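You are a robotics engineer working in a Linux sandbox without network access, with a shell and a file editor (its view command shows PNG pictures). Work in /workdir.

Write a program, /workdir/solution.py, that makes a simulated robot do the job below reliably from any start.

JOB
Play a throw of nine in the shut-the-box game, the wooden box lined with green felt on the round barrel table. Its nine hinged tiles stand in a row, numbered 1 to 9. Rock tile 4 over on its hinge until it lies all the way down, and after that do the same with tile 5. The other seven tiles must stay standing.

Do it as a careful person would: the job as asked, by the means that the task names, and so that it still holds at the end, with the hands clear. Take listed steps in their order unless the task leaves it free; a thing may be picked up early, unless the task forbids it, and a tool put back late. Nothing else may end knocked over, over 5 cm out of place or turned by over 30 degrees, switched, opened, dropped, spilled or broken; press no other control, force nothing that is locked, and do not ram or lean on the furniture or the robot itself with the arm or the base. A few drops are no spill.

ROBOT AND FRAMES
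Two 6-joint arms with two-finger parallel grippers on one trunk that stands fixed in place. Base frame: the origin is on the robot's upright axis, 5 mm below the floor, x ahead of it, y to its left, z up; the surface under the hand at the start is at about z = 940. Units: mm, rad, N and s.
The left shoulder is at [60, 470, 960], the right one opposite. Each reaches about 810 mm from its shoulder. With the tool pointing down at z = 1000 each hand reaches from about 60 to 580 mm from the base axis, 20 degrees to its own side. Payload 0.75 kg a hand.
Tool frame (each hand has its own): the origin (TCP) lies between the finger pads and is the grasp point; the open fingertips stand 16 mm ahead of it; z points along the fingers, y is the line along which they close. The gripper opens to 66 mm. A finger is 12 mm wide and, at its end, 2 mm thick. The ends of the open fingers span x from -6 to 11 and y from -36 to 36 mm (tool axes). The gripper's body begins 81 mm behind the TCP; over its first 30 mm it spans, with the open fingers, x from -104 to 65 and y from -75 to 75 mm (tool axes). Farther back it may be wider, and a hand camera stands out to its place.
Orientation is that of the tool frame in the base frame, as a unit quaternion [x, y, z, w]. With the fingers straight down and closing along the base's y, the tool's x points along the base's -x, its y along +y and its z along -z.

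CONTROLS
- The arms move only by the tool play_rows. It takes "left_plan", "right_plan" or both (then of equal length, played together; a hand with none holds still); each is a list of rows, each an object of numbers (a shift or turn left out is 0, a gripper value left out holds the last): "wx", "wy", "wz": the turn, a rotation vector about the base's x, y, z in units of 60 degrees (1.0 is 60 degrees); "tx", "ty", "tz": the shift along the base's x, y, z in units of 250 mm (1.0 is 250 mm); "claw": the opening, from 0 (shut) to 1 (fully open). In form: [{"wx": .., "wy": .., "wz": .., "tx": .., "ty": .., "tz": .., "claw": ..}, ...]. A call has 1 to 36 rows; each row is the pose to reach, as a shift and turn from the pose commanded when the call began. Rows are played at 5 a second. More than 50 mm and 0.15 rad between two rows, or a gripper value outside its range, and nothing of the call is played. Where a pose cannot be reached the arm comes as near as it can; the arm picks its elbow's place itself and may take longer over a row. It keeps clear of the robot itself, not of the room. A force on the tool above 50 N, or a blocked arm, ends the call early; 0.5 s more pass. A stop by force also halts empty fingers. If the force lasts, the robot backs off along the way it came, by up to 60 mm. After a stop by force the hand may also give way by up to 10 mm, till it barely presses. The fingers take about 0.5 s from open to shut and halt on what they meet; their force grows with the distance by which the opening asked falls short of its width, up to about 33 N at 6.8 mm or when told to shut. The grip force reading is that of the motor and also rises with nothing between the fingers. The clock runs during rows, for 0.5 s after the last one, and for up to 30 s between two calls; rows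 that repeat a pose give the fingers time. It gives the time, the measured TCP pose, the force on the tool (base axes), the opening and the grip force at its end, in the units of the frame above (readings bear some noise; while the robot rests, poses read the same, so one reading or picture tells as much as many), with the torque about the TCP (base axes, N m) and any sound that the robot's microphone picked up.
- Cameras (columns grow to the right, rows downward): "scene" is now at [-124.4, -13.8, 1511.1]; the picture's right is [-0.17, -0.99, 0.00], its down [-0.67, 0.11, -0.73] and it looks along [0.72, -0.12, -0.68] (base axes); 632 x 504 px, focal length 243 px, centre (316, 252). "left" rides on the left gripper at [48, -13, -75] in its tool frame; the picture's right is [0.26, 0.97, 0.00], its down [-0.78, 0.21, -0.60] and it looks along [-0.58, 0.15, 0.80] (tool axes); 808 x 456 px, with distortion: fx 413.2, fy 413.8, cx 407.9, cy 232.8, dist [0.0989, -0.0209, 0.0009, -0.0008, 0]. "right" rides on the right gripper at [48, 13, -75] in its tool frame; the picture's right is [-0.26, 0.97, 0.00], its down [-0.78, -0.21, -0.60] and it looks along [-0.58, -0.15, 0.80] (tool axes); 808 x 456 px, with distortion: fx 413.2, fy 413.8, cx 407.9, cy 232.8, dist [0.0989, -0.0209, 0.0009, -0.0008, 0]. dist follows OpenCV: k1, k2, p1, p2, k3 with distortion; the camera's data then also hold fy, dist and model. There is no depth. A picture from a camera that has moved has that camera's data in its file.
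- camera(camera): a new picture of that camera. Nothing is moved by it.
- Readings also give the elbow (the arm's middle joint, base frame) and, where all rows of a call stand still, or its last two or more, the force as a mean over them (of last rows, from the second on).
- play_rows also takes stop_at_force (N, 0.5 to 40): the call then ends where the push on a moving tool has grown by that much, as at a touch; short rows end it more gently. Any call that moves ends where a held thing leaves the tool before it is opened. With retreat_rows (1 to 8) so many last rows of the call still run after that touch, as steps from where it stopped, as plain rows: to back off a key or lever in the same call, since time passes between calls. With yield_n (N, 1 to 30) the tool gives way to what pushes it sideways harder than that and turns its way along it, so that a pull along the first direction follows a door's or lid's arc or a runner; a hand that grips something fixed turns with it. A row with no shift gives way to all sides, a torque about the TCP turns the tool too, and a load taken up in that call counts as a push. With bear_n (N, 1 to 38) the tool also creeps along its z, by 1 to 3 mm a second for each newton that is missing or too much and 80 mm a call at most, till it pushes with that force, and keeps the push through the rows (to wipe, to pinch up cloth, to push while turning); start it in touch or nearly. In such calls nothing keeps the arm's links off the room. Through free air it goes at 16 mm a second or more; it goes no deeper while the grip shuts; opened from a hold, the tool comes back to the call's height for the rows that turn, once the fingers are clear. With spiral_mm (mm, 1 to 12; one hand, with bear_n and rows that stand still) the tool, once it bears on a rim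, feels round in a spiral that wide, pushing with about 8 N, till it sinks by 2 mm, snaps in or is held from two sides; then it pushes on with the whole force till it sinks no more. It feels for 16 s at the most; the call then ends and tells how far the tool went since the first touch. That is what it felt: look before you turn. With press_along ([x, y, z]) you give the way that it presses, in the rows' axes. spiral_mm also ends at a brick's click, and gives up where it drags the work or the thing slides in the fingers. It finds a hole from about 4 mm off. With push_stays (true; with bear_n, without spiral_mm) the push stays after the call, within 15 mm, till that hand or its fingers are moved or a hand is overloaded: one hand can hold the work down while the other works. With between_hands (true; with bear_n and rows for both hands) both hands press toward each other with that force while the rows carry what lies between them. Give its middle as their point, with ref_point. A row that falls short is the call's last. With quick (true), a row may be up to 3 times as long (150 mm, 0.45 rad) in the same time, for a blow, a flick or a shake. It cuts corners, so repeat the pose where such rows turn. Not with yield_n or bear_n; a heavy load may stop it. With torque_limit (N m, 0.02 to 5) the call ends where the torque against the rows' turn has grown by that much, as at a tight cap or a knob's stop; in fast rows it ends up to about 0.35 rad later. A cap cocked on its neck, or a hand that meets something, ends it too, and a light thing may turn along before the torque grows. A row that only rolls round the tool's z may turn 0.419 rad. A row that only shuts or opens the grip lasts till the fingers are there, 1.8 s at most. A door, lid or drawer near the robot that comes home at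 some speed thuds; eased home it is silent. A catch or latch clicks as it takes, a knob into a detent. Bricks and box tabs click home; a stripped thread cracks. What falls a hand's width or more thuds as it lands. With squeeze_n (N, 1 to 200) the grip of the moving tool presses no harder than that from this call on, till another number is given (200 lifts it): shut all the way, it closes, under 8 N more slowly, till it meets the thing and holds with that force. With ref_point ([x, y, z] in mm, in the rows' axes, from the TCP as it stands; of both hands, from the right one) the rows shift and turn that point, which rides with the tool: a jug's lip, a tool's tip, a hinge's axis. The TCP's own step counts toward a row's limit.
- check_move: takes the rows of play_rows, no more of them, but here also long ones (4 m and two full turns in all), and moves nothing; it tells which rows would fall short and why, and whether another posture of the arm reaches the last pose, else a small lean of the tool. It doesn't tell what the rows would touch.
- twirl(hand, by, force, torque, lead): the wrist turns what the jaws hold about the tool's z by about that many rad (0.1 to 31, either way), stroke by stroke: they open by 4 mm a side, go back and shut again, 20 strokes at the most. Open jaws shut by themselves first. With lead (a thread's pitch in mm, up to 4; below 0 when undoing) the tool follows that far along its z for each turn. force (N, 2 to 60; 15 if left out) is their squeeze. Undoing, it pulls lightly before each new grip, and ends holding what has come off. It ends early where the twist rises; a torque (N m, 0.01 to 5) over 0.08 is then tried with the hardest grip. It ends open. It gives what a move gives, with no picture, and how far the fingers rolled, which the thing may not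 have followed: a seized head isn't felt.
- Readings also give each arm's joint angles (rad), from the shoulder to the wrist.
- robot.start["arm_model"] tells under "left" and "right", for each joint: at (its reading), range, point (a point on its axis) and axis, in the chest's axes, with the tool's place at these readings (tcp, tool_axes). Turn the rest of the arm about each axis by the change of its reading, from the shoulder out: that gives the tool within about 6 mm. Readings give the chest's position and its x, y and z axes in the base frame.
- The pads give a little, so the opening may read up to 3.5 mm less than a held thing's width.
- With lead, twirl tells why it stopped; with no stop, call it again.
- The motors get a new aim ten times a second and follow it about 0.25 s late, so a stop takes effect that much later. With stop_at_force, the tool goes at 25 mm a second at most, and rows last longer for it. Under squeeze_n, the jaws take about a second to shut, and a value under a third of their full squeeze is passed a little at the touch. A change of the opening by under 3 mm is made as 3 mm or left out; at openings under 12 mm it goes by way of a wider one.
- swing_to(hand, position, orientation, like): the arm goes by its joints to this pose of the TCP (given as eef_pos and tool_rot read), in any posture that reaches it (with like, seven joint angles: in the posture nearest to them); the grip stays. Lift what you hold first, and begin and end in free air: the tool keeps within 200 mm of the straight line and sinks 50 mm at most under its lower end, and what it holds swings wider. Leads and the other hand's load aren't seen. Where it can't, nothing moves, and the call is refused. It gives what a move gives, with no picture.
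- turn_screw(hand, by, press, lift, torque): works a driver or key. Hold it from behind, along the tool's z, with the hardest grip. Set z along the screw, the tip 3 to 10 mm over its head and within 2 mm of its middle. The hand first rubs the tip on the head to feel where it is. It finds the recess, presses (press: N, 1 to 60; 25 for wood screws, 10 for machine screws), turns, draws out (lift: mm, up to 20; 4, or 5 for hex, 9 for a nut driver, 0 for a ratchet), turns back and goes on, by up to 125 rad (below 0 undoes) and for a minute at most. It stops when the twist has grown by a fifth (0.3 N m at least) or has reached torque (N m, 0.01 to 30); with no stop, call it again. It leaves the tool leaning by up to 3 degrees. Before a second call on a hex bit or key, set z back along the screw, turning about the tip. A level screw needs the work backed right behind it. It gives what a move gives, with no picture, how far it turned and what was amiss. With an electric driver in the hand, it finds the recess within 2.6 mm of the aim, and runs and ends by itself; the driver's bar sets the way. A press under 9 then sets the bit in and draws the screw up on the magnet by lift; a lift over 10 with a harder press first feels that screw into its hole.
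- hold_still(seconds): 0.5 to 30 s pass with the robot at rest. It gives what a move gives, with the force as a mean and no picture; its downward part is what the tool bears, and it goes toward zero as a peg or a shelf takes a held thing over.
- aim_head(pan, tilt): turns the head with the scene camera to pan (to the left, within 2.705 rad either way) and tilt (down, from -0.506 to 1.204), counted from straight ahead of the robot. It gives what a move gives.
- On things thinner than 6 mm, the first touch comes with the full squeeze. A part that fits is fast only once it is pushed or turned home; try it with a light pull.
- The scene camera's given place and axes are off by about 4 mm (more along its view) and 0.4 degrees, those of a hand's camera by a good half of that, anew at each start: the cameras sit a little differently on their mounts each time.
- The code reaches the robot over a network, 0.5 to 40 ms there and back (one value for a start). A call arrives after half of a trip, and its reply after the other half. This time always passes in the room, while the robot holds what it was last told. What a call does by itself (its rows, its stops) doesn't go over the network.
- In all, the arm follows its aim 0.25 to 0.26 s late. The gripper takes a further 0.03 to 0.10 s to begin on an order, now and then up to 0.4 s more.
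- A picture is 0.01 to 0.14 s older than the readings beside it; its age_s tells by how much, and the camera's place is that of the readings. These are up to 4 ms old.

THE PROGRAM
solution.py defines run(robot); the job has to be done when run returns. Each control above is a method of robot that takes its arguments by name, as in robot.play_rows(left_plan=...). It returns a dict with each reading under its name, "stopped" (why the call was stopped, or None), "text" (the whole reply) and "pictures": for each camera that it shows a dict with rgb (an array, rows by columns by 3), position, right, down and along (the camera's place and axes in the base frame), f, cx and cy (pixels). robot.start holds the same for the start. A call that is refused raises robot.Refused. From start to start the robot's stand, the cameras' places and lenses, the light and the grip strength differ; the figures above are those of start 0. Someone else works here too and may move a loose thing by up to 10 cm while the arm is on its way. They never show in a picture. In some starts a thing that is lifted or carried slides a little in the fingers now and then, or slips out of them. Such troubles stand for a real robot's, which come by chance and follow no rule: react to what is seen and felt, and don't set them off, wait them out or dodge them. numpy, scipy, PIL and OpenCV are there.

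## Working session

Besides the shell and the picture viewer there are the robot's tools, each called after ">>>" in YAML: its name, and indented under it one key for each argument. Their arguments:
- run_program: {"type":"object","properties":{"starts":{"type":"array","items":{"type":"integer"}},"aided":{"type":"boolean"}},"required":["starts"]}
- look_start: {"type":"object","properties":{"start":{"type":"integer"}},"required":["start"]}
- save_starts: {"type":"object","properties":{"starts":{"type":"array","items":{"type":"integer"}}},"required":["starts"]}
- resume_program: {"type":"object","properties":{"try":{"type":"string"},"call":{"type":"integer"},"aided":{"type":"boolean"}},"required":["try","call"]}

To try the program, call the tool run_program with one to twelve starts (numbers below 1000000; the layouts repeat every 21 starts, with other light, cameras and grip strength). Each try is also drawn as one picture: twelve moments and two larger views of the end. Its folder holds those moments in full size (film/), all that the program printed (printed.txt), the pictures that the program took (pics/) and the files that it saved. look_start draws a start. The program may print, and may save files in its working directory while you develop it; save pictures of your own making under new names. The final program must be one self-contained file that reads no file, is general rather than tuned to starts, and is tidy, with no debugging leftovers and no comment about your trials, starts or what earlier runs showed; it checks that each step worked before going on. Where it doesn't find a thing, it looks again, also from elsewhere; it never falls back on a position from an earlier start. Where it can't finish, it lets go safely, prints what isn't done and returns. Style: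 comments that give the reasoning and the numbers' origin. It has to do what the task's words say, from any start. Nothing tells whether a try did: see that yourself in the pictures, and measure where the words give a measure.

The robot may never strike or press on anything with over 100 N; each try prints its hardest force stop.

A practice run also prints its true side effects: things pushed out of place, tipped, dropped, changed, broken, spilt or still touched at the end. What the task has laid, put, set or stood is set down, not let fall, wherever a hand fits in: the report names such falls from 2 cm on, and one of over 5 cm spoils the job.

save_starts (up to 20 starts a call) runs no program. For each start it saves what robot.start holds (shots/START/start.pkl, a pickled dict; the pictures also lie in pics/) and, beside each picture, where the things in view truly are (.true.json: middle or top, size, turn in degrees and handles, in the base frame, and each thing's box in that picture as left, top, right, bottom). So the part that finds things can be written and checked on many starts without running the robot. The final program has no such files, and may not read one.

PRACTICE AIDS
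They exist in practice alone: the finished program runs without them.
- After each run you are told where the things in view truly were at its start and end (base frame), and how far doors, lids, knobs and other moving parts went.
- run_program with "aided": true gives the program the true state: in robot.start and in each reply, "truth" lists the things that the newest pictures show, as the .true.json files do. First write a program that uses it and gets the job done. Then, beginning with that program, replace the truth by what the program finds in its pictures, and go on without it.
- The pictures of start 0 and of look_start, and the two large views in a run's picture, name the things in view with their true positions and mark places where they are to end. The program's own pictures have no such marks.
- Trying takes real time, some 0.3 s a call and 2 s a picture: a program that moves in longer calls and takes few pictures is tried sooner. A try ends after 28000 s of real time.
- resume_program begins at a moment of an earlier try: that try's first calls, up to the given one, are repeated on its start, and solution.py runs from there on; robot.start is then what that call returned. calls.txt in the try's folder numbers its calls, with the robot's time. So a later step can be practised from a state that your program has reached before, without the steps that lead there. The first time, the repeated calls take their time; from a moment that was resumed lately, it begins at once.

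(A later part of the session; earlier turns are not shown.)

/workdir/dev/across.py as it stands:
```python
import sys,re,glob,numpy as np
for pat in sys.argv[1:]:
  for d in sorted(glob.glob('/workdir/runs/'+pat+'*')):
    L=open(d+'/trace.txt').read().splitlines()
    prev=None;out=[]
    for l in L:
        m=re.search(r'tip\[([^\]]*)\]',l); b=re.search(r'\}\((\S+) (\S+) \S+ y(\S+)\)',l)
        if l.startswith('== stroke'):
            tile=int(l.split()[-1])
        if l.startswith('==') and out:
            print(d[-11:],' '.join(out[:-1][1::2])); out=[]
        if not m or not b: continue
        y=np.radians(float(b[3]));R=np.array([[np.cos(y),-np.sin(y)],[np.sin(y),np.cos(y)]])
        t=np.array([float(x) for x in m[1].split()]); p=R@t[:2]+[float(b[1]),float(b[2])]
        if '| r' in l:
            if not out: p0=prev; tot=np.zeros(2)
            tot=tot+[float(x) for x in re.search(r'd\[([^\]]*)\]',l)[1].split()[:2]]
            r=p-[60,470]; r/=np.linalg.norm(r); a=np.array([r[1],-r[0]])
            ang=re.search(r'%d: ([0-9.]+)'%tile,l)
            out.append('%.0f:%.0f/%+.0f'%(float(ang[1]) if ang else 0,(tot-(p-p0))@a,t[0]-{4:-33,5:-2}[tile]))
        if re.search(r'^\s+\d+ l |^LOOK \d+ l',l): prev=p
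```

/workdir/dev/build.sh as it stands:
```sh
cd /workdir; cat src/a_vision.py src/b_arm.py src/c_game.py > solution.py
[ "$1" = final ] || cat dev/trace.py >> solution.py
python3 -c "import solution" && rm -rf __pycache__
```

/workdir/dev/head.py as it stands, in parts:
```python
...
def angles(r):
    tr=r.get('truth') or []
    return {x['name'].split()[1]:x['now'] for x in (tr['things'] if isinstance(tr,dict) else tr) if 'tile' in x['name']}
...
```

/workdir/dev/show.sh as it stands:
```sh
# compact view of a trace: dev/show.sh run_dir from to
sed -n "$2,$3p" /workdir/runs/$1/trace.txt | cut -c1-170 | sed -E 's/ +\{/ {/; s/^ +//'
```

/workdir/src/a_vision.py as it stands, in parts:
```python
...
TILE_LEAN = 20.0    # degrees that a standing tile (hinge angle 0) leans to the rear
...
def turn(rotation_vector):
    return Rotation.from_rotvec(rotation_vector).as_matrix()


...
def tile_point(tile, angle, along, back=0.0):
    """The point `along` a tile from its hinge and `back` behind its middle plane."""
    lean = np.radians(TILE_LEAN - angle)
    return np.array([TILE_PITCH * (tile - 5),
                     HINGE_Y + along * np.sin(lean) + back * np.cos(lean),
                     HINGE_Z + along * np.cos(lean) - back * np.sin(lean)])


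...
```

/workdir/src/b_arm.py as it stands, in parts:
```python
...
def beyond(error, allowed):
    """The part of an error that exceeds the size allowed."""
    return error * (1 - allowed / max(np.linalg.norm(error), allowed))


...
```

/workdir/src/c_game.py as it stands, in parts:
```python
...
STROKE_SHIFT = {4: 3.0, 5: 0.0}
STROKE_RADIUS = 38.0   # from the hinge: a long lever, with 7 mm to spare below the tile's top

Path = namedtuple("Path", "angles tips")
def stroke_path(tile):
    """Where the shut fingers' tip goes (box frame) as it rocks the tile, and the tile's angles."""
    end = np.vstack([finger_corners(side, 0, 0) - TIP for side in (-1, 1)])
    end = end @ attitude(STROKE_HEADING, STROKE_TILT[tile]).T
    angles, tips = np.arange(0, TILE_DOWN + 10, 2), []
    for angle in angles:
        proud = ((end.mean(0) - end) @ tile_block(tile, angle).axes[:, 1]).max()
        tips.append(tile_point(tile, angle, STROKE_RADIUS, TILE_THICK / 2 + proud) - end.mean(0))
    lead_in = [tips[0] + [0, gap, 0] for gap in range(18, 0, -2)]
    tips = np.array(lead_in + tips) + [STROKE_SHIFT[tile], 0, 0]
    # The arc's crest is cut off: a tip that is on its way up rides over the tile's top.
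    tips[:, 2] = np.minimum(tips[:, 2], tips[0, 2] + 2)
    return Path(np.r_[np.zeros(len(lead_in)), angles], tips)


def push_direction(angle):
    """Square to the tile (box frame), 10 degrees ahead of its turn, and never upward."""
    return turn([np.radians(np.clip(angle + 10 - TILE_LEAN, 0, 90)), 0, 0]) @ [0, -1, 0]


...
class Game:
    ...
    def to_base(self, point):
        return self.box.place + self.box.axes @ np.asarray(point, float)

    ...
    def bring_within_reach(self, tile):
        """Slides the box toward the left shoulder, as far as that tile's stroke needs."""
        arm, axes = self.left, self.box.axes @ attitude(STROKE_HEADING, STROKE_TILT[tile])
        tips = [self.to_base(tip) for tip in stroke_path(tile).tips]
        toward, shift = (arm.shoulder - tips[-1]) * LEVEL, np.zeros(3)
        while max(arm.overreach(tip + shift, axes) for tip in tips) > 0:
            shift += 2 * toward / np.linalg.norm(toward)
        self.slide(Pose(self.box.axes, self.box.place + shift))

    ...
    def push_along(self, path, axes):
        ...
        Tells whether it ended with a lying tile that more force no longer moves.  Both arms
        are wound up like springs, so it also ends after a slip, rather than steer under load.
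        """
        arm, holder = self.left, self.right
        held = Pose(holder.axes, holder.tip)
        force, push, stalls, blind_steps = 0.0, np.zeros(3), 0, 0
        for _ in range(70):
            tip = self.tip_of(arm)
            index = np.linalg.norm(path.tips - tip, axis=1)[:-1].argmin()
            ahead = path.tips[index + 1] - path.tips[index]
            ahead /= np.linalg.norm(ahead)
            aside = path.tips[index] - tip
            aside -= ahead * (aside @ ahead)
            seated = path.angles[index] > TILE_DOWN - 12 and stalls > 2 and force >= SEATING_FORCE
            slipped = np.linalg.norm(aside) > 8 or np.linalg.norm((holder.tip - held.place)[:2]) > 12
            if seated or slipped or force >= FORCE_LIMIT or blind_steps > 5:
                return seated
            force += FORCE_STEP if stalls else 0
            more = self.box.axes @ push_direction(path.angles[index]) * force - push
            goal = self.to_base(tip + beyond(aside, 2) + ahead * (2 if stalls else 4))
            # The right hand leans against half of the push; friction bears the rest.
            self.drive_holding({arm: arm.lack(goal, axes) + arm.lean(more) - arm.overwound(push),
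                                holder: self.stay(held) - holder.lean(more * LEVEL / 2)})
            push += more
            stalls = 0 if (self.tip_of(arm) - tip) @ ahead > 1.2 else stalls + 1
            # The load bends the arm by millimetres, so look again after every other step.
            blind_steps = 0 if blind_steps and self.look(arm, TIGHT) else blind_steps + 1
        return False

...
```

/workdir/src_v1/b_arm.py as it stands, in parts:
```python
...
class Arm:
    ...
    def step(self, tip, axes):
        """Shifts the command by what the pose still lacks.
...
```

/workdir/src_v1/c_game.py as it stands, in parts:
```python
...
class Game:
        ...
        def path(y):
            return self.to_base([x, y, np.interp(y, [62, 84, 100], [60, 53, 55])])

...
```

```bash
cd /workdir; python3 dev/sum.py 016 | cut -c1-200; python3 dev/across.py 016
```

```text
# 016_start15 | Done: tiles 4 and 5 lie down and the others stand.
    stroke 4 @34 steps 23 Fmax [44. 39.] x -33..-30 zmax 58 end [-31.  45.  45.] minsh 0.58 fails 0 {4: 67.7} 549 7 950 y4 -> 558 5 950 y4
    stroke 4 @87 steps 32 Fmax [38. 40.] x -36..-29 zmax 55 end [-30.  24.  28.] minsh 0.5 fails 0 {4: 105.0} 558 5 950 y4 -> 564 4 950 y4
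    stroke 5 @158 steps 31 Fmax [35. 40.] x -2..1 zmax 56 end [-1. 26. 29.] minsh 0.57 fails 0 {4: 105.0, 5: 105.0} 557 10 950 y4 -> 567 8 950 y4
    surveys r0.73 l0.66 l0.62{4: 69.5} l0.62{4: 105.0} l0.54{5: 105.0} r0.60{4: 105.0, 5: 105.0} | find 0.61 0.56 0.53 0.53 0.59
# 016_start16 | Done: tiles 4 and 5 lie down and the others stand.
    stroke 4 @39 steps 36 Fmax [38. 33.] x -32..-29 zmax 55 end [-32.  24.  28.] minsh 0.51 fails 0 {4: 105.0} 529 -17 955 y-2 -> 535 -18 955 y-2
    stroke 5 @116 steps 31 Fmax [41. 40.] x -9..3 zmax 57 end [ 2. 28. 29.] minsh 0.61 fails 0 {4: 105.0, 5: 105.0} 533 -15 955 y-2 -> 542 -16 955 y-2
    surveys r0.73 l0.62 l0.64{4: 105.0} l0.57{5: 105.0} r0.60{4: 105.0, 5: 105.0} | find 0.61 0.56 0.55 0.56 0.59
# 016_start18 | Done: tiles 4 and 5 lie down and the others stand.
    stroke 4 @36 steps 25 Fmax [36. 39.] x -32..-30 zmax 56 end [-30.  50.  48.] minsh 0.52 fails 0 {4: 59.9} 494 -50 959 y-5 -> 499 -52 959 y-5
    stroke 4 @92 steps 33 Fmax [44. 34.] x -34..-30 zmax 56 end [-31.  24.  28.] minsh 0.52 fails 0 {4: 105.0} 499 -52 959 y-5 -> 504 -51 959 y-5
    stroke 5 @162 steps 39 Fmax [40. 40.] x -3..3 zmax 55 end [ 3. 28. 29.] minsh 0.55 fails 0 {4: 105.0, 5: 105.0} 504 -51 959 y-5 -> 506 -51 959 y-6
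    surveys r0.74 l0.61 l0.61{4: 61.5} l0.61{4: 105.0} l0.53{5: 105.0} r0.60{4: 105.0, 5: 105.0} | find 0.61 0.56 0.56 0.55 0.64
# 016_start6 | Starting over: stopped in row 2 (left hand): the force on the tool passed its limit at 50 N (the readings are from after the stop); the commanded pose is now the measured one / Done: ti
    stroke 4 @36 steps 25 Fmax [45. 40.] x -33..-29 zmax 57 end [-32.  50.  46.] minsh 0.55 fails 0 {4: 60.4} 507 -40 955 y-5 -> 511 -42 955 y-5
    stroke 4 @93 steps 34 Fmax [49. 37.] x -35..-30 zmax 56 end [-30.  24.  28.] minsh 0.48 fails 0 {4: 105.0} 511 -42 955 y-5 -> 515 -43 955 y-4
    stroke 5 @168 steps 25 Fmax [42. 38.] x -2..3 zmax 56 end [ 1. 61. 51.] minsh 0.56 fails 0 {4: 105.0, 5: 38.4} 512 -41 955 y-5 -> 516 -43 955 y-5
    stroke 5 @230 steps 31 Fmax [50. 38.] x -3..3 zmax 55 end [ 3. 35. 38.] minsh 0.5 fails 0 {4: 105.0, 5: 85.9} 511 -39 955 y-6 -> 519 -44 955 y-7
    stroke 5 @333 steps 34 Fmax [45. 31.] x -3..1 zmax 56 end [-2. 23. 29.] minsh 0.48 fails 0 {4: 105.0, 5: 105.0} 503 -28 955 y-8 -> 504 -27 955 y-8
    surveys r0.72 l0.64 l0.63{4: 61.5} l0.61{4: 105.0} l0.56{5: 36.0} r0.56{4: 105.0, 5: 86.5} l0.47 l0.55{5: 105.0} r0.59{4: 105.0, 5: 105.0} | find 0.64 0.57 0.58 0.64 0.57 0.58 0.58 0.65
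016_start15 0:-2/+1 0:-0/+1 0:9/+2 0:17/+2 0:28/+2 9:32/+1 23:30/+1 38:29/+0 48:31/+2 59:33/+2 68:33/+2
016_start15 68:-1/-1 68:2/+0 68:1/-0 68:1/-2 68:1/-2 68:1/-2 68:1/-2 68:1/-1 68:6/+1 68:14/+2 76:15/+2 79:19/+2 95:17/+3 105:11/+2 105:11/+1
016_start15 0:1/+1 0:2/+1 0:12/+2 8:15/+1 20:15/+1 32:16/+1 45:16/+1 54:19/+1 61:21/+2 70:19/+1 79:20/+1 91:19/+2 104:16/+1 105:16/+0 105:17/+1
016_start16 0:-1/+1 0:0/+2 0:10/+2 0:22/+2 1:33/+2 10:36/+2 19:38/+3 26:40/+2 38:37/+1 53:33/+2 65:32/+2 71:31/+3 76:29/+3 82:29/+3 92:22/+3 105:15/+1 105:16/+1
016_start16 0:1/+2 0:1/+1 0:10/+2 0:21/+3 3:31/+1 8:37/+1 15:39/+2 17:44/+3 23:50/+3 62:19/-7 71:11/+0 84:14/+4 95:15/+4 105:7/+4 105:14/+4
016_start18 0:-0/+2 0:2/+1 0:11/+2 0:23/+3 1:34/+2 14:33/+1 27:32/+1 39:32/+2 45:41/+4 51:42/+3 53:47/+3 60:50/+3
016_start18 60:1/+1 60:2/+1 60:2/+0 60:1/+1 60:-0/+0 60:-0/-0 60:-2/-1 60:2/+2 60:9/+2 68:10/+2 76:11/+2 83:12/+3 100:11/+3 102:9/+3 105:10/+2 105:11/+2
016_start18 0:-1/+0 0:-1/-0 0:8/-0 0:21/+2 2:29/-0 10:32/-0 23:29/-0 26:37/+2 34:39/+3 44:36/+2 56:34/+1 64:32/+2 70:29/+3 75:26/+4 78:27/+5 83:26/+5 100:25/+2 105:13/+5 105:12/+5
/016_start6 0:-0/+1 0:0/+1 0:10/+3 0:21/+1 9:24/+1 21:23/+1 29:26/+4 32:37/+4 38:41/+4 44:42/+1 51:44/+1 60:44/+1
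/016_start6 60:-0/+2 60:0/+2 60:0/+2 60:-1/+0 60:-2/-0 60:-2/-2 60:-0/+0 60:-1/-0 60:5/+0 68:8/+1 76:8/+1 83:8/+1 93:8/+2 102:8/+2 105:8/+2 105:11/+2
/016_start6 0:-0/+1 0:-0/+1 0:10/+3 0:20/+2 3:31/+2 16:29/+2 27:30/+3 29:40/+5 34:46/+3 34:51/+2 36:58/+2 38:66/+3
/016_start6 38:0/+1 38:1/+1 38:1/+1 38:1/+2 38:0/+1 38:3/+4 38:18/+4 39:29/+3 39:38/+3 39:46/+3 39:52/+1 45:52/-1 59:52/-1 75:38/+1 82:36/+5
/016_start6 86:1/+0 86:2/+0 86:1/+1 86:2/+0 86:3/+1 86:6/+2 86:5/+1 86:4/-1 86:5/-0 86:6/+0 86:4/+1 86:8/+1 91:8/+1 99:6/+1 105:4/+1 105:4/-0
```

```bash
cd /workdir; sh dev/show.sh 016_start6 56 88 | grep -v LOOK; echo; sh dev/show.sh 016_start6 186 290 | grep -v LOOK | sed 's/4: 105.0, //'
```

```text
50 l d[-3 -4 -0] tip[-31.4 86.8 52.6] F[-4 12 6] | r d[-1 1 0] F[-22 -22 22] {}(510 -41 955 y-5)
51 l d[-3 -5 -0] tip[-31.6 86.8 52.6] F[-22 31 -2] | r d[-1 1 0] F[-16 -14 25] {4: 0.2}(510 -41 955 y-5)
53 l d[-3 -5 -0] tip[-31.7 83.5 53.9] F[-21 32 -3] | r d[-1 1 0] F[-7 -7 30] {4: 4.3}(510 -41 955 y-5)
54 l d[-0 -4 2] tip[-31.8 79.9 55.2] F[-22 33 -4] | r d[0 0 -0] F[-23 -22 20] {4: 9.2}(510 -41 955 y-5)
56 l d[-0 -4 0] tip[-31.7 76.4 55.9] F[-23 33 -3] | r d[0 -0 0] F[-23 -21 20] {4: 14.2}(510 -41 955 y-5)
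57 l d[-0 -4 -1] tip[-31.9 71.6 56.6] F[-19 32 -2] | r d[0 -0 0] F[-22 -22 20] {4: 20.8}(510 -41 955 y-5)
59 l d[-0 -4 -3] tip[-31.9 67.2 57.1] F[-18 30 -2] | r d[0 -0 0] F[-15 -13 27] {4: 27.5}(510 -41 955 y-5)
60 l d[-0 -4 -3] tip[-29.4 66.8 52.6] F[-16 31 0] | r d[0 -0 -0] F[-21 -18 22] {4: 29.2}(510 -41 955 y-5)
62 l d[-5 -4 -1] tip[-29.1 66.1 52.3] F[-5 21 7] | r d[-1 1 0] F[-12 -12 28] {4: 30.2}(510 -41 955 y-5)
63 l d[-4 -3 -1] tip[-29.1 65.0 52.2] F[-13 30 0] | r d[-1 1 0] F[-9 -10 30] {4: 32.1}(510 -41 955 y-5)
65 l d[-3 -3 -1] tip[-28.8 61.6 52.8] F[12 8 12] | r d[-1 1 0] F[-1 -1 36] {4: 37.5}(510 -41 955 y-5)
66 l d[-1 -3 -3] tip[-29.2 61.6 52.8] F[-9 29 3] | r d[0 -0 -0] F[-7 -8 32] {4: 37.6}(510 -41 955 y-5)
68 l d[-1 -1 -2] tip[-30.8 60.7 49.3] F[-14 35 0] | r d[-1 1 0] F[-7 -10 32] {4: 41.6}(510 -41 955 y-5)
69 l d[-3 -3 1] tip[-32.0 58.6 49.8] F[9 15 11] | r d[-1 1 0] F[-9 -11 32] {4: 44.2}(510 -41 955 y-5)
71 l d[0 -3 -0] tip[-32.0 57.9 49.8] F[-7 32 2] | r d[0 -0 -0] F[-16 -19 25] {4: 44.9}(510 -41 955 y-5)
72 l d[-1 -2 0] tip[-32.1 54.6 48.8] F[10 15 11] | r d[-1 1 0] F[-16 -20 24] {4: 50.6}(511 -41 955 y-5)
74 l d[0 -3 1] tip[-32.4 52.1 47.4] F[-14 38 -4] | r d[0 -0 -0] F[-18 -22 24] {4: 56.5}(511 -41 955 y-5)
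75 l d[1 -3 2] tip[-32.4 50.3 46.5] F[-17 41 -4] | r d[0 -0 -0] F[-12 -15 25] {4: 60.3}(511 -41 955 y-5)
77 l d[32 31 1] tip[-33.4 50.1 45.7] F[-14 16 2] | r d[10 -11 39] F[-5 -2 4] {4: 60.4}(511 -42 955 y-5)
78 l d[-3 3 55] tip[-32.4 48.8 72.3] F[10 -8 -2] {4: 60.4}(511 -42 955 y-5)
79 l d[-2 2 28] tip[-32.6 47.9 98.0] F[2 -0 -9] {4: 60.4}(511 -42 955 y-5)
== survey left
80 l d[0 107 2] tip[-42.2 153.9 112.3] F[8 -7 -2] {4: 60.4}(511 -42 955 y-5)

174 l d[-0 -4 0] tip[-0.5 85.8 51.9] F[-17 19 -1] | r d[0 -0 0] F[-21 -17 23] {4: 105.0}(512 -41 955 y-5)
175 l d[-3 -5 -0] tip[1.3 84.8 51.7] F[8 0 14] | r d[-1 1 0] F[-20 -18 21] {4: 105.0}(514 -41 955 y-5)
177 l d[-3 -5 -0] tip[-0.6 85.8 52.1] F[-17 21 0] | r d[-1 1 0] F[-17 -15 26] {4: 105.0}(514 -42 955 y-5)
178 l d[-3 -5 -0] tip[-0.4 85.2 52.2] F[-24 30 -5] | r d[-1 1 0] F[-12 -12 26] {5: 0.5}(514 -42 955 y-5)
180 l d[-3 -5 -0] tip[0.1 84.3 52.6] F[-24 33 -4] | r d[-1 1 0] F[-20 -21 21] {5: 1.4}(515 -42 955 y-5)
181 l d[-3 -5 1] tip[-0.4 83.4 53.0] F[-11 26 2] | r d[-1 1 0] F[-12 -11 28] {5: 3.2}(515 -42 955 y-5)
183 l d[-0 -3 2] tip[-0.2 80.3 54.1] F[-22 34 -4] | r d[0 -0 -0] F[-10 -9 27] {5: 7.4}(515 -42 955 y-5)
184 l d[-0 -4 0] tip[-0.1 74.3 55.6] F[-21 35 -5] | r d[0 -0 -0] F[-12 -11 27] {5: 16.2}(515 -42 955 y-5)
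186 l d[-0 -4 -3] tip[-0.5 69.2 55.9] F[-21 34 -3] | r d[0 -0 -0] F[-11 -10 28] {5: 23.5}(515 -42 955 y-5)
187 l d[-0 -4 -3] tip[1.4 66.9 52.6] F[-18 31 -2] | r d[0 -0 -0] F[-20 -20 23] {5: 27.0}(515 -42 955 y-5)
189 l d[-2 -4 -1] tip[2.6 66.0 52.3] F[-19 35 -2] | r d[0 -0 0] F[-21 -19 22] {5: 28.6}(515 -42 955 y-5)
190 l d[-5 -3 -1] tip[2.9 65.7 51.9] F[0 21 6] | r d[-1 1 0] F[-8 -9 29] {5: 29.2}(515 -42 955 y-5)
192 l d[-3 -2 -2] tip[2.6 65.1 52.1] F[12 9 13] | r d[-1 1 0] F[-4 -5 33] {5: 30.9}(515 -42 955 y-5)
193 l d[-4 -3 -1] tip[1.2 63.4 49.6] F[8 13 9] | r d[-1 1 0] F[-7 -7 33] {5: 34.0}(515 -42 955 y-5)
195 l d[-1 -3 2] tip[0.6 63.5 49.1] F[-14 34 -3] | r d[0 -0 -0] F[-7 -8 32] {5: 34.1}(515 -42 955 y-5)
196 l d[-2 -2 1] tip[0.4 63.2 49.2] F[-14 38 -4] | r d[-1 1 0] F[-16 -19 24] {5: 34.2}(515 -42 955 y-5)
198 l d[-3 -3 1] tip[0.6 63.1 49.4] F[-15 39 -4] | r d[-1 1 0] F[-15 -20 23] {5: 34.5}(515 -42 955 y-5)
199 l d[-3 -3 1] tip[0.5 62.2 49.7] F[5 23 6] | r d[-1 1 0] F[-16 -23 23] {5: 35.7}(515 -42 955 y-5)
201 l d[-2 -3 -2] tip[0.3 61.7 50.1] F[0 30 4] | r d[-1 1 0] F[-19 -26 21] {5: 36.7}(516 -43 955 y-5)
202 l d[-3 -4 0] tip[0.6 61.0 50.6] F[-0 30 2] | r d[-1 1 0] F[-14 -22 23] {5: 37.8}(516 -43 955 y-5)
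204 l d[48 45 4] tip[2.6 61.2 51.0] F[-21 20 -6] | r d[13 -16 40] F[6 10 10] {5: 38.4}(516 -43 955 y-5)
205 l d[-3 3 49] tip[2.5 59.6 70.2] F[11 -9 -1] {5: 38.4}(516 -43 955 y-5)
206 l d[-2 2 30] tip[1.4 59.1 101.5] F[15 -13 2] {5: 38.4}(516 -43 955 y-5)
== survey left
207 l d[-34 98 -1] tip[-42.0 153.4 111.9] F[18 -14 4] {5: 38.4}(516 -43 955 y-5)
208 l d[0 1 -12] tip[-44.1 154.9 106.4] F[14 -11 6] {5: 38.4}(516 -43 955 y-5)
209 l d[0 0 0] tip[-43.7 156.1 105.4] w66 F[15 -11 7] {5: 38.4}(516 -43 955 y-5)
== slide [507.9 -33.8 938.5]
211 r d[-7 7 -2] tip[-15.1 -92.1 13.7] F[8 3 8] {5: 38.4}(516 -43 955 y-5)
212 r d[-7 7 -2] tip[-16.9 -91.3 14.0] F[1 -12 2] {5: 38.4}(514 -42 955 y-5)
213 r d[-5 6 -2] tip[-19.4 -89.1 13.8] F[2 -9 4] {5: 38.4}(511 -39 955 y-6)
214 r d[13 -16 7] tip[-15.1 -92.1 13.7] F[-2 -0 2] {5: 38.4}(511 -39 955 y-6)
== stroke 5
215 l d[-3 8 -12] tip[-41.2 157.2 86.7] F[17 -13 5] {5: 38.4}(511 -39 955 y-6)
217 l d[0 0 0] tip[-44.8 157.4 86.4] w0 F[18 -14 5] {5: 38.4}(511 -39 955 y-6)
218 l d[25 -35 -24] tip[-19.4 131.2 78.5] F[-16 11 -4] {5: 38.4}(511 -39 955 y-6)
219 l d[3 -7 -16] tip[-16.6 121.7 63.0] F[-16 14 -6] {5: 38.4}(511 -39 955 y-6)
221 r d[0 0 -10] tip[-15.0 -92.1 13.7] F[2 4 10] {5: 38.4}(511 -39 955 y-6)
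222 r d[0 0 -10] tip[-15.0 -92.1 13.7] F[-4 1 17] {5: 38.4}(511 -39 955 y-6)
223 r d[0 0 -10] tip[-15.0 -92.1 13.7] F[-11 -8 21] {5: 38.4}(511 -39 955 y-6)
224 r d[0 0 -10] tip[-14.9 -91.9 13.7] F[-17 -12 25] {5: 38.4}(511 -39 955 y-6)
225 l d[12 -21 -11] tip[-1.2 102.6 50.9] F[-19 16 -6] {5: 38.4}(511 -39 955 y-6)
227 l d[-0 -4 0] tip[-0.9 100.2 51.6] F[-19 15 -6] | r d[-0 -0 -0] F[-17 -11 25] {5: 38.4}(511 -39 955 y-6)
228 l d[-0 -4 0] tip[-1.3 96.1 51.4] F[-18 15 -6] | r d[0 0 -0] F[-25 -19 20] {5: 38.4}(511 -39 955 y-6)
230 l d[-0 -4 -0] tip[-1.7 92.4 51.2] F[-19 15 -7] | r d[-0 -0 0] F[-2 6 37] {5: 38.4}(511 -39 955 y-6)
231 l d[-0 -4 -0] tip[-1.2 88.2 51.6] F[-19 15 -6] | r d[-0 -0 0] F[-2 5 37] {5: 38.4}(511 -38 955 y-6)
233 l d[-0 -4 0] tip[-1.1 83.1 52.4] F[-20 15 -7] | r d[-0 -0 0] F[-3 5 37] {5: 38.4}(512 -38 955 y-6)
234 l d[-0 -4 2] tip[-0.8 80.6 53.3] F[-18 15 -6] | r d[-0 -0 0] F[-3 6 37] {5: 38.4}(512 -38 955 y-6)
236 l d[-0 -4 0] tip[-1.0 76.6 53.7] F[-16 14 -4] | r d[0 0 -0] F[-3 6 37] {5: 38.4}(512 -38 955 y-6)
237 l d[-0 -4 -0] tip[-0.3 72.4 53.8] F[-20 18 -7] | r d[0 0 -0] F[-6 4 34] {5: 38.4}(512 -38 955 y-6)
239 l d[-0 -4 -0] tip[-1.9 69.6 52.5] F[-18 17 -5] | r d[0 0 -0] F[-5 4 36] {5: 38.4}(512 -38 955 y-6)
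240 l d[-0 -4 -0] tip[-1.2 64.8 53.1] F[-19 17 -6] | r d[0 0 -0] F[-25 -20 20] {5: 38.4}(512 -38 955 y-6)
242 l d[-0 -4 0] tip[-1.1 60.5 54.1] F[-22 18 -8] | r d[-0 -0 0] F[-7 1 32] {5: 38.4}(512 -38 955 y-6)
243 l d[-0 -4 -0] tip[1.8 59.3 54.3] F[-20 20 -7] | r d[-0 0 0] F[-7 1 33] {5: 38.4}(512 -38 955 y-6)
245 l d[-4 -5 -3] tip[2.2 59.5 55.3] F[-16 19 -3] | r d[-1 1 0] F[-3 1 33] {5: 38.4}(512 -38 955 y-6)
246 l d[-5 -4 -3] tip[2.5 61.0 50.1] F[9 2 9] | r d[-1 1 0] F[1 5 37] {5: 38.5}(512 -38 955 y-6)
248 l d[-6 -5 1] tip[1.8 61.5 50.7] F[13 1 11] | r d[-1 1 0] F[-5 -3 33] {5: 38.5}(512 -38 955 y-6)
249 l d[-3 -3 -0] tip[1.4 61.4 50.6] F[8 8 6] | r d[-1 1 0] F[-12 -8 28] {5: 38.6}(512 -38 955 y-6)
251 l d[-3 -3 -0] tip[1.4 62.1 48.9] F[16 3 11] | r d[-1 1 0] F[-11 -9 29] {5: 38.6}(512 -38 955 y-6)
252 l d[-3 -2 1] tip[0.9 62.5 47.8] F[20 1 12] | r d[-1 1 0] F[-15 -16 26] {5: 38.9}(512 -38 955 y-6)
254 l d[-3 -3 2] tip[0.8 62.6 47.7] F[5 14 4] | r d[-1 1 0] F[-20 -21 19] {5: 39.0}(512 -38 955 y-6)
255 l d[-3 -2 2] tip[0.9 62.7 47.5] F[26 0 12] | r d[-1 1 0] F[-19 -21 19] {5: 39.0}(512 -38 955 y-6)
257 l d[-3 -3 2] tip[1.0 61.7 49.2] F[26 1 12] | r d[-1 1 0] F[-19 -21 19] {5: 39.1}(512 -38 955 y-6)
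258 l d[-3 -3 1] tip[-0.6 61.6 49.0] F[1 26 -1] | r d[-1 1 0] F[-14 -18 23] {5: 39.2}(512 -38 955 y-6)
260 l d[-2 -3 1] tip[-3.3 57.4 52.1] F[4 21 1] | r d[-1 1 0] F[-5 -9 28] {5: 44.3}(512 -38 955 y-6)
261 l d[1 -3 -5] tip[-3.0 56.8 51.8] F[-15 37 -5] | r d[0 -1 -0] F[4 1 38] {5: 44.9}(512 -38 955 y-6)
263 l d[-2 -4 -4] tip[-3.0 53.2 50.5] F[-12 37 -3] | r d[-1 1 0] F[0 -0 35] {5: 50.5}(513 -38 955 y-6)
264 l d[1 -3 -2] tip[-3.4 48.4 47.9] F[-16 40 -5] | r d[0 -1 -0] F[-10 -14 28] {5: 59.2}(513 -38 955 y-6)
266 l d[5 -1 -9] tip[-2.2 42.6 43.2] F[-20 40 -2] | r d[2 -2 -0] F[2 0 34] {5: 70.4}(513 -38 955 y-6)
267 l d[6 -0 -8] tip[-0.8 39.4 41.3] F[-12 31 8] | r d[2 -2 -0] F[-11 -11 27] {5: 75.2}(514 -40 955 y-6)
269 l d[3 -3 -3] tip[-0.7 37.9 38.3] F[-22 40 6] | r d[1 -1 -0] F[-9 -10 28] {5: 80.0}(515 -41 955 y-6)
270 l d[4 -1 -2] tip[2.8 35.0 38.0] F[-26 43 5] | r d[0 -0 -0] F[-6 -8 27] {5: 81.5}(518 -44 955 y-7)
272 l d[2 -3 -4] tip[1.4 39.3 37.3] F[18 -16 6] | r d[-4 3 0] F[-4 -4 -1] stopped in row 2 (left hand): the force on the tool passed its limit at 50 N (the readings ar
!! TROUBLE stroke stopped in row 2 (left hand): the force on the tool passed its limit at 50 N (the readings are from after the stop); the commanded pose is now the measu
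== park left
```

```bash
cd /workdir; python3 - <<'E'
import glob,cv2,numpy as np
ims=[]
for r in ('016_start16','015_start7'):
    f=sorted(glob.glob(f'runs/{r}/pics/*scene.png'))
    ims.append(np.hstack([cv2.resize(cv2.imread(f[i])[110:400,90:500],None,fx=1.7,fy=1.7) for i in (1,3)]))
cv2.imwrite('dev/ov.png',np.vstack(ims))
E
cat dev/kin.py; sed -n 1,60p dev/ident.py
```

```text
import pickle, json, numpy as np
from scipy.spatial.transform import Rotation as Ro
def load(s): return pickle.load(open(f'/workdir/shots/{s}/start.pkl','rb'))
def truth(s):
    t={}
    for c in ['scene','right','left']:
        for x in json.load(open(f'/workdir/shots/{s}/pics/000_{c}.true.json'))['things']:
            t[x['name']]=x
    g=t['dice game']
    piv=np.array([x['pivot'] for n,x in t.items() if 'tile' in n])
    yaw=np.arctan(np.polyfit(piv[:,0],piv[:,1],1)[0])
    o=np.array(g['centre']); o[2]=g['foot_top_z'][0]
    return o,yaw
def Rz(a): return Ro.from_rotvec([0,0,a]).as_matrix()
import pickle,sys,numpy as np
from scipy.spatial.transform import Rotation as Ro
np.set_printoptions(precision=2,suppress=True,linewidth=200)
IDX=[0,1,3,4,5,6]
def fk(m,q):
    R=np.eye(3);t=np.zeros(3);ax=[];pt=[]
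    for i in IDX:
        a=R@np.array(m['axis'][i]);a/=np.linalg.norm(a);p=R@np.array(m['point'][i])+t
        ax.append(a);pt.append(p)
        r=Ro.from_rotvec(a*(q[i]-m['at'][i])).as_matrix()
        R=r@R;t=r@(t-p)+p
    tcp=R@np.array(m['tcp'])+t
    J=np.array([np.r_[np.cross(a,tcp-p)/1000,a] for a,p in zip(ax,pt)]).T
    return tcp,R,J
if __name__=='__main__':
  for s in sys.argv[1:]:
    log,st=pickle.load(open(s,'rb'))
    m=st['arm_model']['left']
    cp=np.array(st['left_eef_pos']);cR=Ro.from_quat(st['left_tool_rot'])
    D=[];T=[];Q=[]
    for side,row,r in log:
        if side!='left':continue
        cp=cp+250*np.array([row.get(k,0) for k in('tx','ty','tz')]);cR=Ro.from_rotvec(np.radians(60)*np.array([row.get(k,0) for k in('wx','wy','wz')]))*cR
        q=np.array(r['left_joint angles']);p0,R0,J=fk(m,q)
        e=np.r_[(cp-r['left_eef_pos'])/1000,(cR*Ro.from_quat(r['left_tool_rot']).inv()).as_rotvec()]
        qq=q.copy()
        for _ in range(5):
            p,R,Jq=fk(m,qq); d=np.r_[(p-p0)/1000,Ro.from_matrix(R@R0.T).as_rotvec()]
            qq[IDX]+=np.linalg.solve(Jq,e-d)
        D.append((qq-q)[IDX]);T.append(-J.T@np.r_[r['left_wrist_force'],r['left_wrist_torque']]);Q.append(q[IDX])
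    D=np.array(D)[3:];T=np.array(T)[3:];Q=np.array(Q)[3:]
    print(s)
    for j in range(6):
        k,b=np.polyfit(D[:,j],T[:,j],1)
        print(j,'K %.1f b %.2f res %.2f'%(k,b,np.std(T[:,j]-k*D[:,j]-b)),'dq range',np.array([D[:,j].min(),D[:,j].max()])*57.3,'tau',np.array([T[:,j].min(),T[:,j].max()]))
```

View /workdir/dev/ov.png

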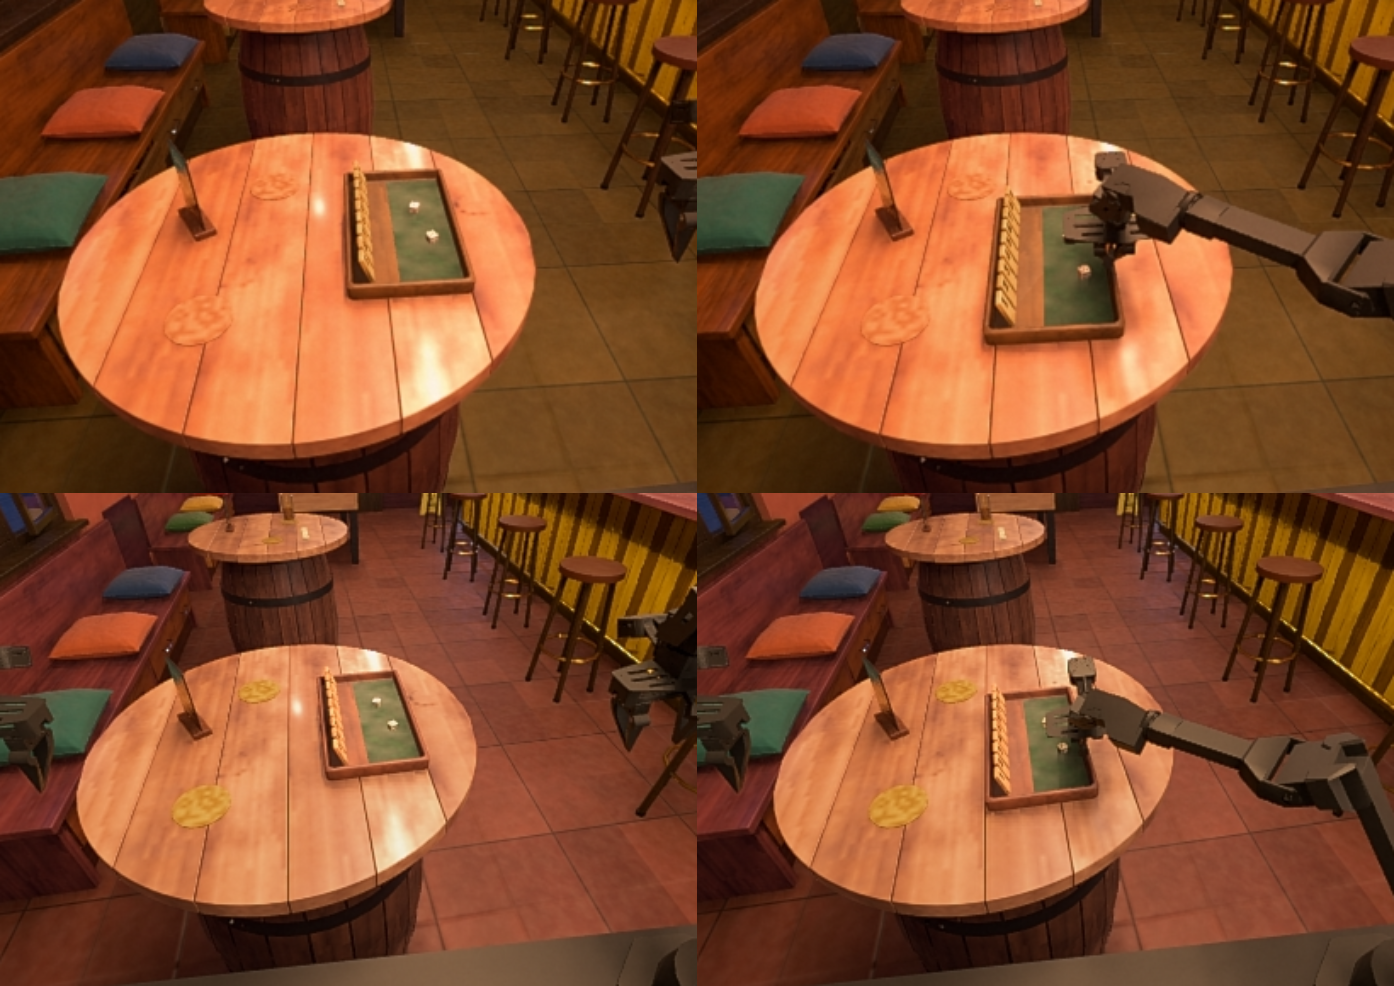

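```bash
cd /workdir; python3 - <<'E'
p='src/c_game.py'; s=open(p).read()
def rep(a,b):
    global s
    assert s.count(a)==1,(s.count(a),a)
    s=s.replace(a,b)
rep('''    # The arc's crest is cut off: a tip that is on its way up rides over the tile's top.
    tips[:, 2] = np.minimum(tips[:, 2], tips[0, 2] + 2)
''','')
rep('''STROKE_RADIUS = 38.0   # from the hinge: a long lever, with 7 mm to spare below the tile's top
''','''STROKE_RADIUS = 37.0   # from the hinge: a long lever, with the finger's corner 6 mm below the top
STROKE_RESERVE = 20.0  # mm of reach left unused: the elbow's friction then reads 6 N lower
''')
rep('''    """Square to the tile (box frame), 10 degrees ahead of its turn, and never upward."""
    return turn([np.radians(np.clip(angle + 10 - TILE_LEAN, 0, 90)), 0, 0]) @ [0, -1, 0]
''','''    """Level at first, straight down at last, and in between about square to the tile."""
    return turn([np.interp(angle, [30, 95], [0, np.pi / 2]), 0, 0]) @ [0, -1, 0]
''')
rep("for tip in tips) > 0:","for tip in tips) > -STROKE_RESERVE:")
rep('''            goal = self.to_base(tip + beyond(aside, 2) + ahead * (2 if stalls else 4))
''','''            step = beyond(aside, 2) + ahead * (2 if stalls else 4)
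            step[2] = min(step[2], 0)   # a tip that is steered upward rides over the tile's top
            goal = self.to_base(tip + step)
''')
open(p,'w').write(s)
E
sh dev/build.sh; rm -f trace.txt; python3 - <<'E'
import os; os.chdir('/workdir')
exec(open('src/a_vision.py').read()+open('src/b_arm.py').read()+open('src/c_game.py').read())
for t in (4,5):
    p=stroke_path(t); print(*['%d:%.0f,%.1f'%(a,*q[1:]) for a,q in list(zip(*p))[4::5]])
E
```

```text
0:94,51.4 0:84,51.4 10:78,54.6 20:71,56.6 30:64,57.3 40:57,56.7 50:50,54.6 60:44,51.3 70:38,46.7 80:33,41.6 90:30,36.6 100:28,31.0 110:26,25.0
0:94,51.1 0:84,51.1 10:78,54.2 20:71,56.2 30:64,56.9 40:57,56.2 50:50,54.1 60:43,50.7 70:37,46.1 80:33,41.6 90:30,36.6 100:28,31.0 110:26,25.0
```

```bash
cd /workdir; python3 - <<'E'
p='src/c_game.py'; s=open(p).read()
def rep(a,b):
    global s
    assert s.count(a)==1,(s.count(a),a)
    s=s.replace(a,b)
rep('''STROKE_RADIUS = 37.0   # from the hinge: a long lever, with the finger's corner 6 mm below the top
STROKE_RESERVE = 20.0  # mm of reach''','''# The middle of the fingers' end keeps this far from the hinge, early and late in the stroke:
# a long lever that leaves 6 mm from the corner in touch to the tile's top.
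STROKE_RADII = [37.0, 40.0]
STROKE_RESERVE = 20.0   # mm of reach''')
rep('''        tips.append(tile_point(tile, angle, STROKE_RADIUS, TILE''','''        radius = np.interp(angle, [40, 100], STROKE_RADII)
        tips.append(tile_point(tile, angle, radius, TILE''')
rep('''            step = beyond(aside, 2) + ahead * (2 if stalls else 4)
            step[2] = min(step[2], 0)   # a tip that is steered upward rides over the tile's top
            goal = self.to_base(tip + step)
''','''            goal = self.to_base(tip + beyond(aside, 2) + ahead * (2 if stalls else 4))
''')
rep('''            index = np.linalg.norm(path.tips - tip, axis=1)[:-1].argmin()
            ahead = path.tips[index + 1] - path.tips[index]
            ahead /= np.linalg.norm(ahead)
            aside = path.tips[index] - tip
            aside -= ahead * (aside @ ahead)
            seated = path.angles[index] > TILE''','''            angle, ahead, aside = bearings(path, tip, loaded=force > 0)
            seated = angle > TILE''')
rep("push_direction(path.angles[index])","push_direction(angle)")
rep('''def push_direction(angle):''','''def bearings(path, tip, loaded):
    """The tile's angle at the path's nearest point, the way on, and the way back onto the path."""
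    index = np.linalg.norm(path.tips - tip, axis=1)[:-1].argmin()
    ahead = path.tips[index + 1] - path.tips[index]
    ahead /= np.linalg.norm(ahead)
    aside = path.tips[index] - tip
    aside -= ahead * (aside @ ahead)
    if loaded:
        # Steered up or outward, a tip under load rides over the tile's top.
        outward = np.cross(ahead, [1, 0, 0])
        aside -= outward * np.clip(aside @ outward, 0, 5)
        ahead[2] = min(ahead[2], 0)
    return path.angles[index], ahead, aside


def push_direction(angle):''')
open(p,'w').write(s)
E
sh dev/build.sh; rm -f trace.txt
```

```text
(no output)
```

>>> run_program:
  starts: [6,16,18]
  aided: true

```text
start 6: the program ran to its end; ended at 331 s after 277 calls; force stops 1, the hardest at 50 N; side effects: none; picture: runs/017_start6/film.png
truly, at the start (base frame, mm): number four tile middle [551.0, -55.0, 982.0], turned to -0.0 degrees (shut 0.0, open 105.0); number five tile middle [585.0, -58.0, 982.0], turned to -0.0 degrees (shut 0.0, open 105.0); cork coaster middle [411.0, 206.0, 941.0], turned 176.0 degrees; number one tile middle [450.0, -49.0, 982.0], turned to -0.0 degrees (shut 0.0, open 105.0); number two tile middle [483.0, -51.0, 982.0], turned to -0.0 degrees (shut 0.0, open 105.0); number three tile middle [517.0, -53.0, 982.0], turned to -0.0 degrees (shut 0.0, open 105.0); die middle [538.0, -172.0, 956.0], turned -159.0 degrees; dice game middle [581.0, -125.0, 955.0], turned -4.0 degrees; number six tile middle [619.0, -60.0, 982.0], turned to -0.0 degrees (shut 0.0, open 105.0); die middle [629.0, -158.0, 956.0], turned -119.0 degrees; number seven tile middle [653.0, -62.0, 982.0], turned to -0.0 degrees (shut 0.0, open 105.0); table menu middle [654.0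, 242.0, 1018.0], turned -154.0 degrees
truly, at the end (base frame, mm): number four tile middle [551.0, -84.0, 964.0], turned to 105.0 degrees (shut 0.0, open 105.0); number five tile middle [585.0, -86.0, 964.0], turned to 105.0 degrees (shut 0.0, open 105.0); cork coaster middle [411.0, 206.0, 941.0], turned 176.0 degrees; die middle [541.0, -172.0, 956.0], turned -158.0 degrees; number one tile middle [451.0, -49.0, 982.0], turned to -0.0 degrees (shut 0.0, open 105.0); number two tile middle [485.0, -51.0, 982.0], turned to -0.0 degrees (shut 0.0, open 105.0); table menu middle [654.0, 242.0, 1018.0], turned -154.0 degrees
truly, parts that move: number four tile turns from 0 (shut) to 105 (open) degrees: -0 at the start, -0 to 105 on the way, 105 at the end; number five tile turns from 0 (shut) to 105 (open) degrees: -0 at the start, -0 to 105 on the way, 105 at the end; number one tile turns from 0 (shut) to 105 (open) degrees: -0 at the start, -0 to -0 on the way, -0 at the end; number two tile turns from 0 (shut) to 105 (open) degrees: -0 at the start, -0 to -0 on the way, -0 at the end; number three tile turns from 0 (shut) to 105 (open) degrees: -0 at the start, -0 to -0 on the way, -0 at the end; number six tile turns from 0 (shut) to 105 (open) degrees: -0 at the start, -0 to -0 on the way, -0 at the end; number seven tile turns from 0 (shut) to 105 (open) degrees: -0 at the start, -0 to -0 on the way, -0 at the end; number eight tile turns from 0 (shut) to 105 (open) degrees: -0 at the start, -0 to -0 on the way, -0 at the end
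Starting over: stopped in row 2 (left hand): the force on the tool passed its limit at 50 N (the readings are from after the stop); the commanded pose is now the measured one
Done: tiles 4 and 5 lie down and the others stand.

start 16: the program ran to its end; ended at 334 s after 279 calls; force stops 1, the hardest at 50 N; side effects: none; picture: runs/017_start16/film.png
truly, at the start (base frame, mm): number four tile middle [586.0, -42.0, 982.0], turned to -0.0 degrees (shut 0.0, open 105.0); number five tile middle [620.0, -43.0, 982.0], turned to -0.0 degrees (shut 0.0, open 105.0); number one tile middle [484.0, -40.0, 982.0], turned to -0.0 degrees (shut 0.0, open 105.0); cork coaster middle [436.0, 214.0, 941.0], turned 179.0 degrees; number two tile middle [518.0, -41.0, 982.0], turned to -0.0 degrees (shut 0.0, open 105.0); number three tile middle [552.0, -42.0, 982.0], turned to -0.0 degrees (shut 0.0, open 105.0); die middle [577.0, -159.0, 956.0], turned -156.0 degrees; dice game middle [619.0, -110.0, 955.0], turned -1.0 degrees; number six tile middle [654.0, -44.0, 982.0], turned to -0.0 degrees (shut 0.0, open 105.0); die middle [668.0, -142.0, 956.0], turned -116.0 degrees; number seven tile middle [688.0, -45.0, 982.0], turned to -0.0 degrees (shut 0.0, open 105.0)
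truly, at the end (base frame, mm): number four tile middle [586.0, -66.0, 964.0], turned to 105.0 degrees (shut 0.0, open 105.0); number five tile middle [620.0, -67.0, 964.0], turned to 105.0 degrees (shut 0.0, open 105.0); cork coaster middle [436.0, 214.0, 941.0], turned 179.0 degrees; die middle [579.0, -155.0, 956.0], turned -156.0 degrees; number one tile middle [485.0, -35.0, 982.0], turned to -0.0 degrees (shut 0.0, open 105.0)
truly, parts that move: number four tile turns from 0 (shut) to 105 (open) degrees: -0 at the start, -0 to 105 on the way, 105 at the end; number five tile turns from 0 (shut) to 105 (open) degrees: -0 at the start, -0 to 105 on the way, 105 at the end; number one tile turns from 0 (shut) to 105 (open) degrees: -0 at the start, -0 to -0 on the way, -0 at the end; number two tile turns from 0 (shut) to 105 (open) degrees: -0 at the start, -0 to -0 on the way, -0 at the end; number three tile turns from 0 (shut) to 105 (open) degrees: -0 at the start, -0 to -0 on the way, -0 at the end; number six tile turns from 0 (shut) to 105 (open) degrees: -0 at the start, -0 to -0 on the way, -0 at the end; number seven tile turns from 0 (shut) to 105 (open) degrees: -0 at the start, -0 to -0 on the way, -0 at the end; number eight tile turns from 0 (shut) to 105 (open) degrees: -0 at the start, -0 to -0 on the way, -0 at the end
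Starting over: stopped in row 3 (left hand): the force on the tool passed its limit at 50 N (the readings are from after the stop); the commanded pose is now the measured one
Done: tiles 4 and 5 lie down and the others stand.

start 18: the program ran to its end; ended at 221 s after 180 calls; force stops 0; side effects: none; picture: runs/017_start18/film.png
truly, at the start (base frame, mm): number four tile middle [529.0, -49.0, 985.0], turned to -0.0 degrees (shut 0.0, open 105.0); number five tile middle [563.0, -52.0, 985.0], turned to -0.0 degrees (shut 0.0, open 105.0); number one tile middle [427.0, -39.0, 985.0], turned to -0.0 degrees (shut 0.0, open 105.0); number two tile middle [461.0, -42.0, 985.0], turned to -0.0 degrees (shut 0.0, open 105.0); cork coaster middle [398.0, 218.0, 945.0], turned 174.0 degrees; die middle [512.0, -165.0, 960.0], turned -161.0 degrees; number three tile middle [495.0, -45.0, 985.0], turned to -0.0 degrees (shut 0.0, open 105.0); dice game middle [556.0, -119.0, 959.0], turned -6.0 degrees; die middle [603.0, -154.0, 960.0], turned -121.0 degrees; number six tile middle [597.0, -55.0, 985.0], turned to -0.0 degrees (shut 0.0, open 105.0); number seven tile middle [631.0, -59.0, 985.0], turned to -0.0 degrees (shut 0.0, open 105.0); number eight tile middle [664.0, -62.0, 985.0], turned to -0.0 degrees (shut 0.0, open 105.0); table menu middle [642.0, 245.0, 1022.0], turned -156.0 degrees; number nine tile middle [698.0, -65.0, 985.0], turned to -0.0 degrees (shut 0.0, open 105.0)
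truly, at the end (base frame, mm): number four tile middle [526.0, -79.0, 967.0], turned to 105.0 degrees (shut 0.0, open 105.0); number five tile middle [559.0, -82.0, 967.0], turned to 105.0 degrees (shut 0.0, open 105.0); cork coaster middle [398.0, 218.0, 945.0], turned 174.0 degrees; die middle [512.0, -167.0, 960.0], turned -160.0 degrees; number one tile middle [426.0, -42.0, 985.0], turned to -0.0 degrees (shut 0.0, open 105.0); number two tile middle [460.0, -45.0, 985.0], turned to -0.0 degrees (shut 0.0, open 105.0)
truly, parts that move: number four tile turns from 0 (shut) to 105 (open) degrees: -0 at the start, -0 to 105 on the way, 105 at the end; number five tile turns from 0 (shut) to 105 (open) degrees: -0 at the start, -0 to 105 on the way, 105 at the end; number one tile turns from 0 (shut) to 105 (open) degrees: -0 at the start, -0 to -0 on the way, -0 at the end; number two tile turns from 0 (shut) to 105 (open) degrees: -0 at the start, -0 to -0 on the way, -0 at the end; number three tile turns from 0 (shut) to 105 (open) degrees: -0 at the start, -0 to -0 on the way, -0 at the end; number six tile turns from 0 (shut) to 105 (open) degrees: -0 at the start, -0 to -0 on the way, -0 at the end; number seven tile turns from 0 (shut) to 105 (open) degrees: -0 at the start, -0 to -0 on the way, -0 at the end; number eight tile turns from 0 (shut) to 105 (open) degrees: -0 at the start, -0 to -0 on the way, -0 at the end
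Done: tiles 4 and 5 lie down and the others stand.
```

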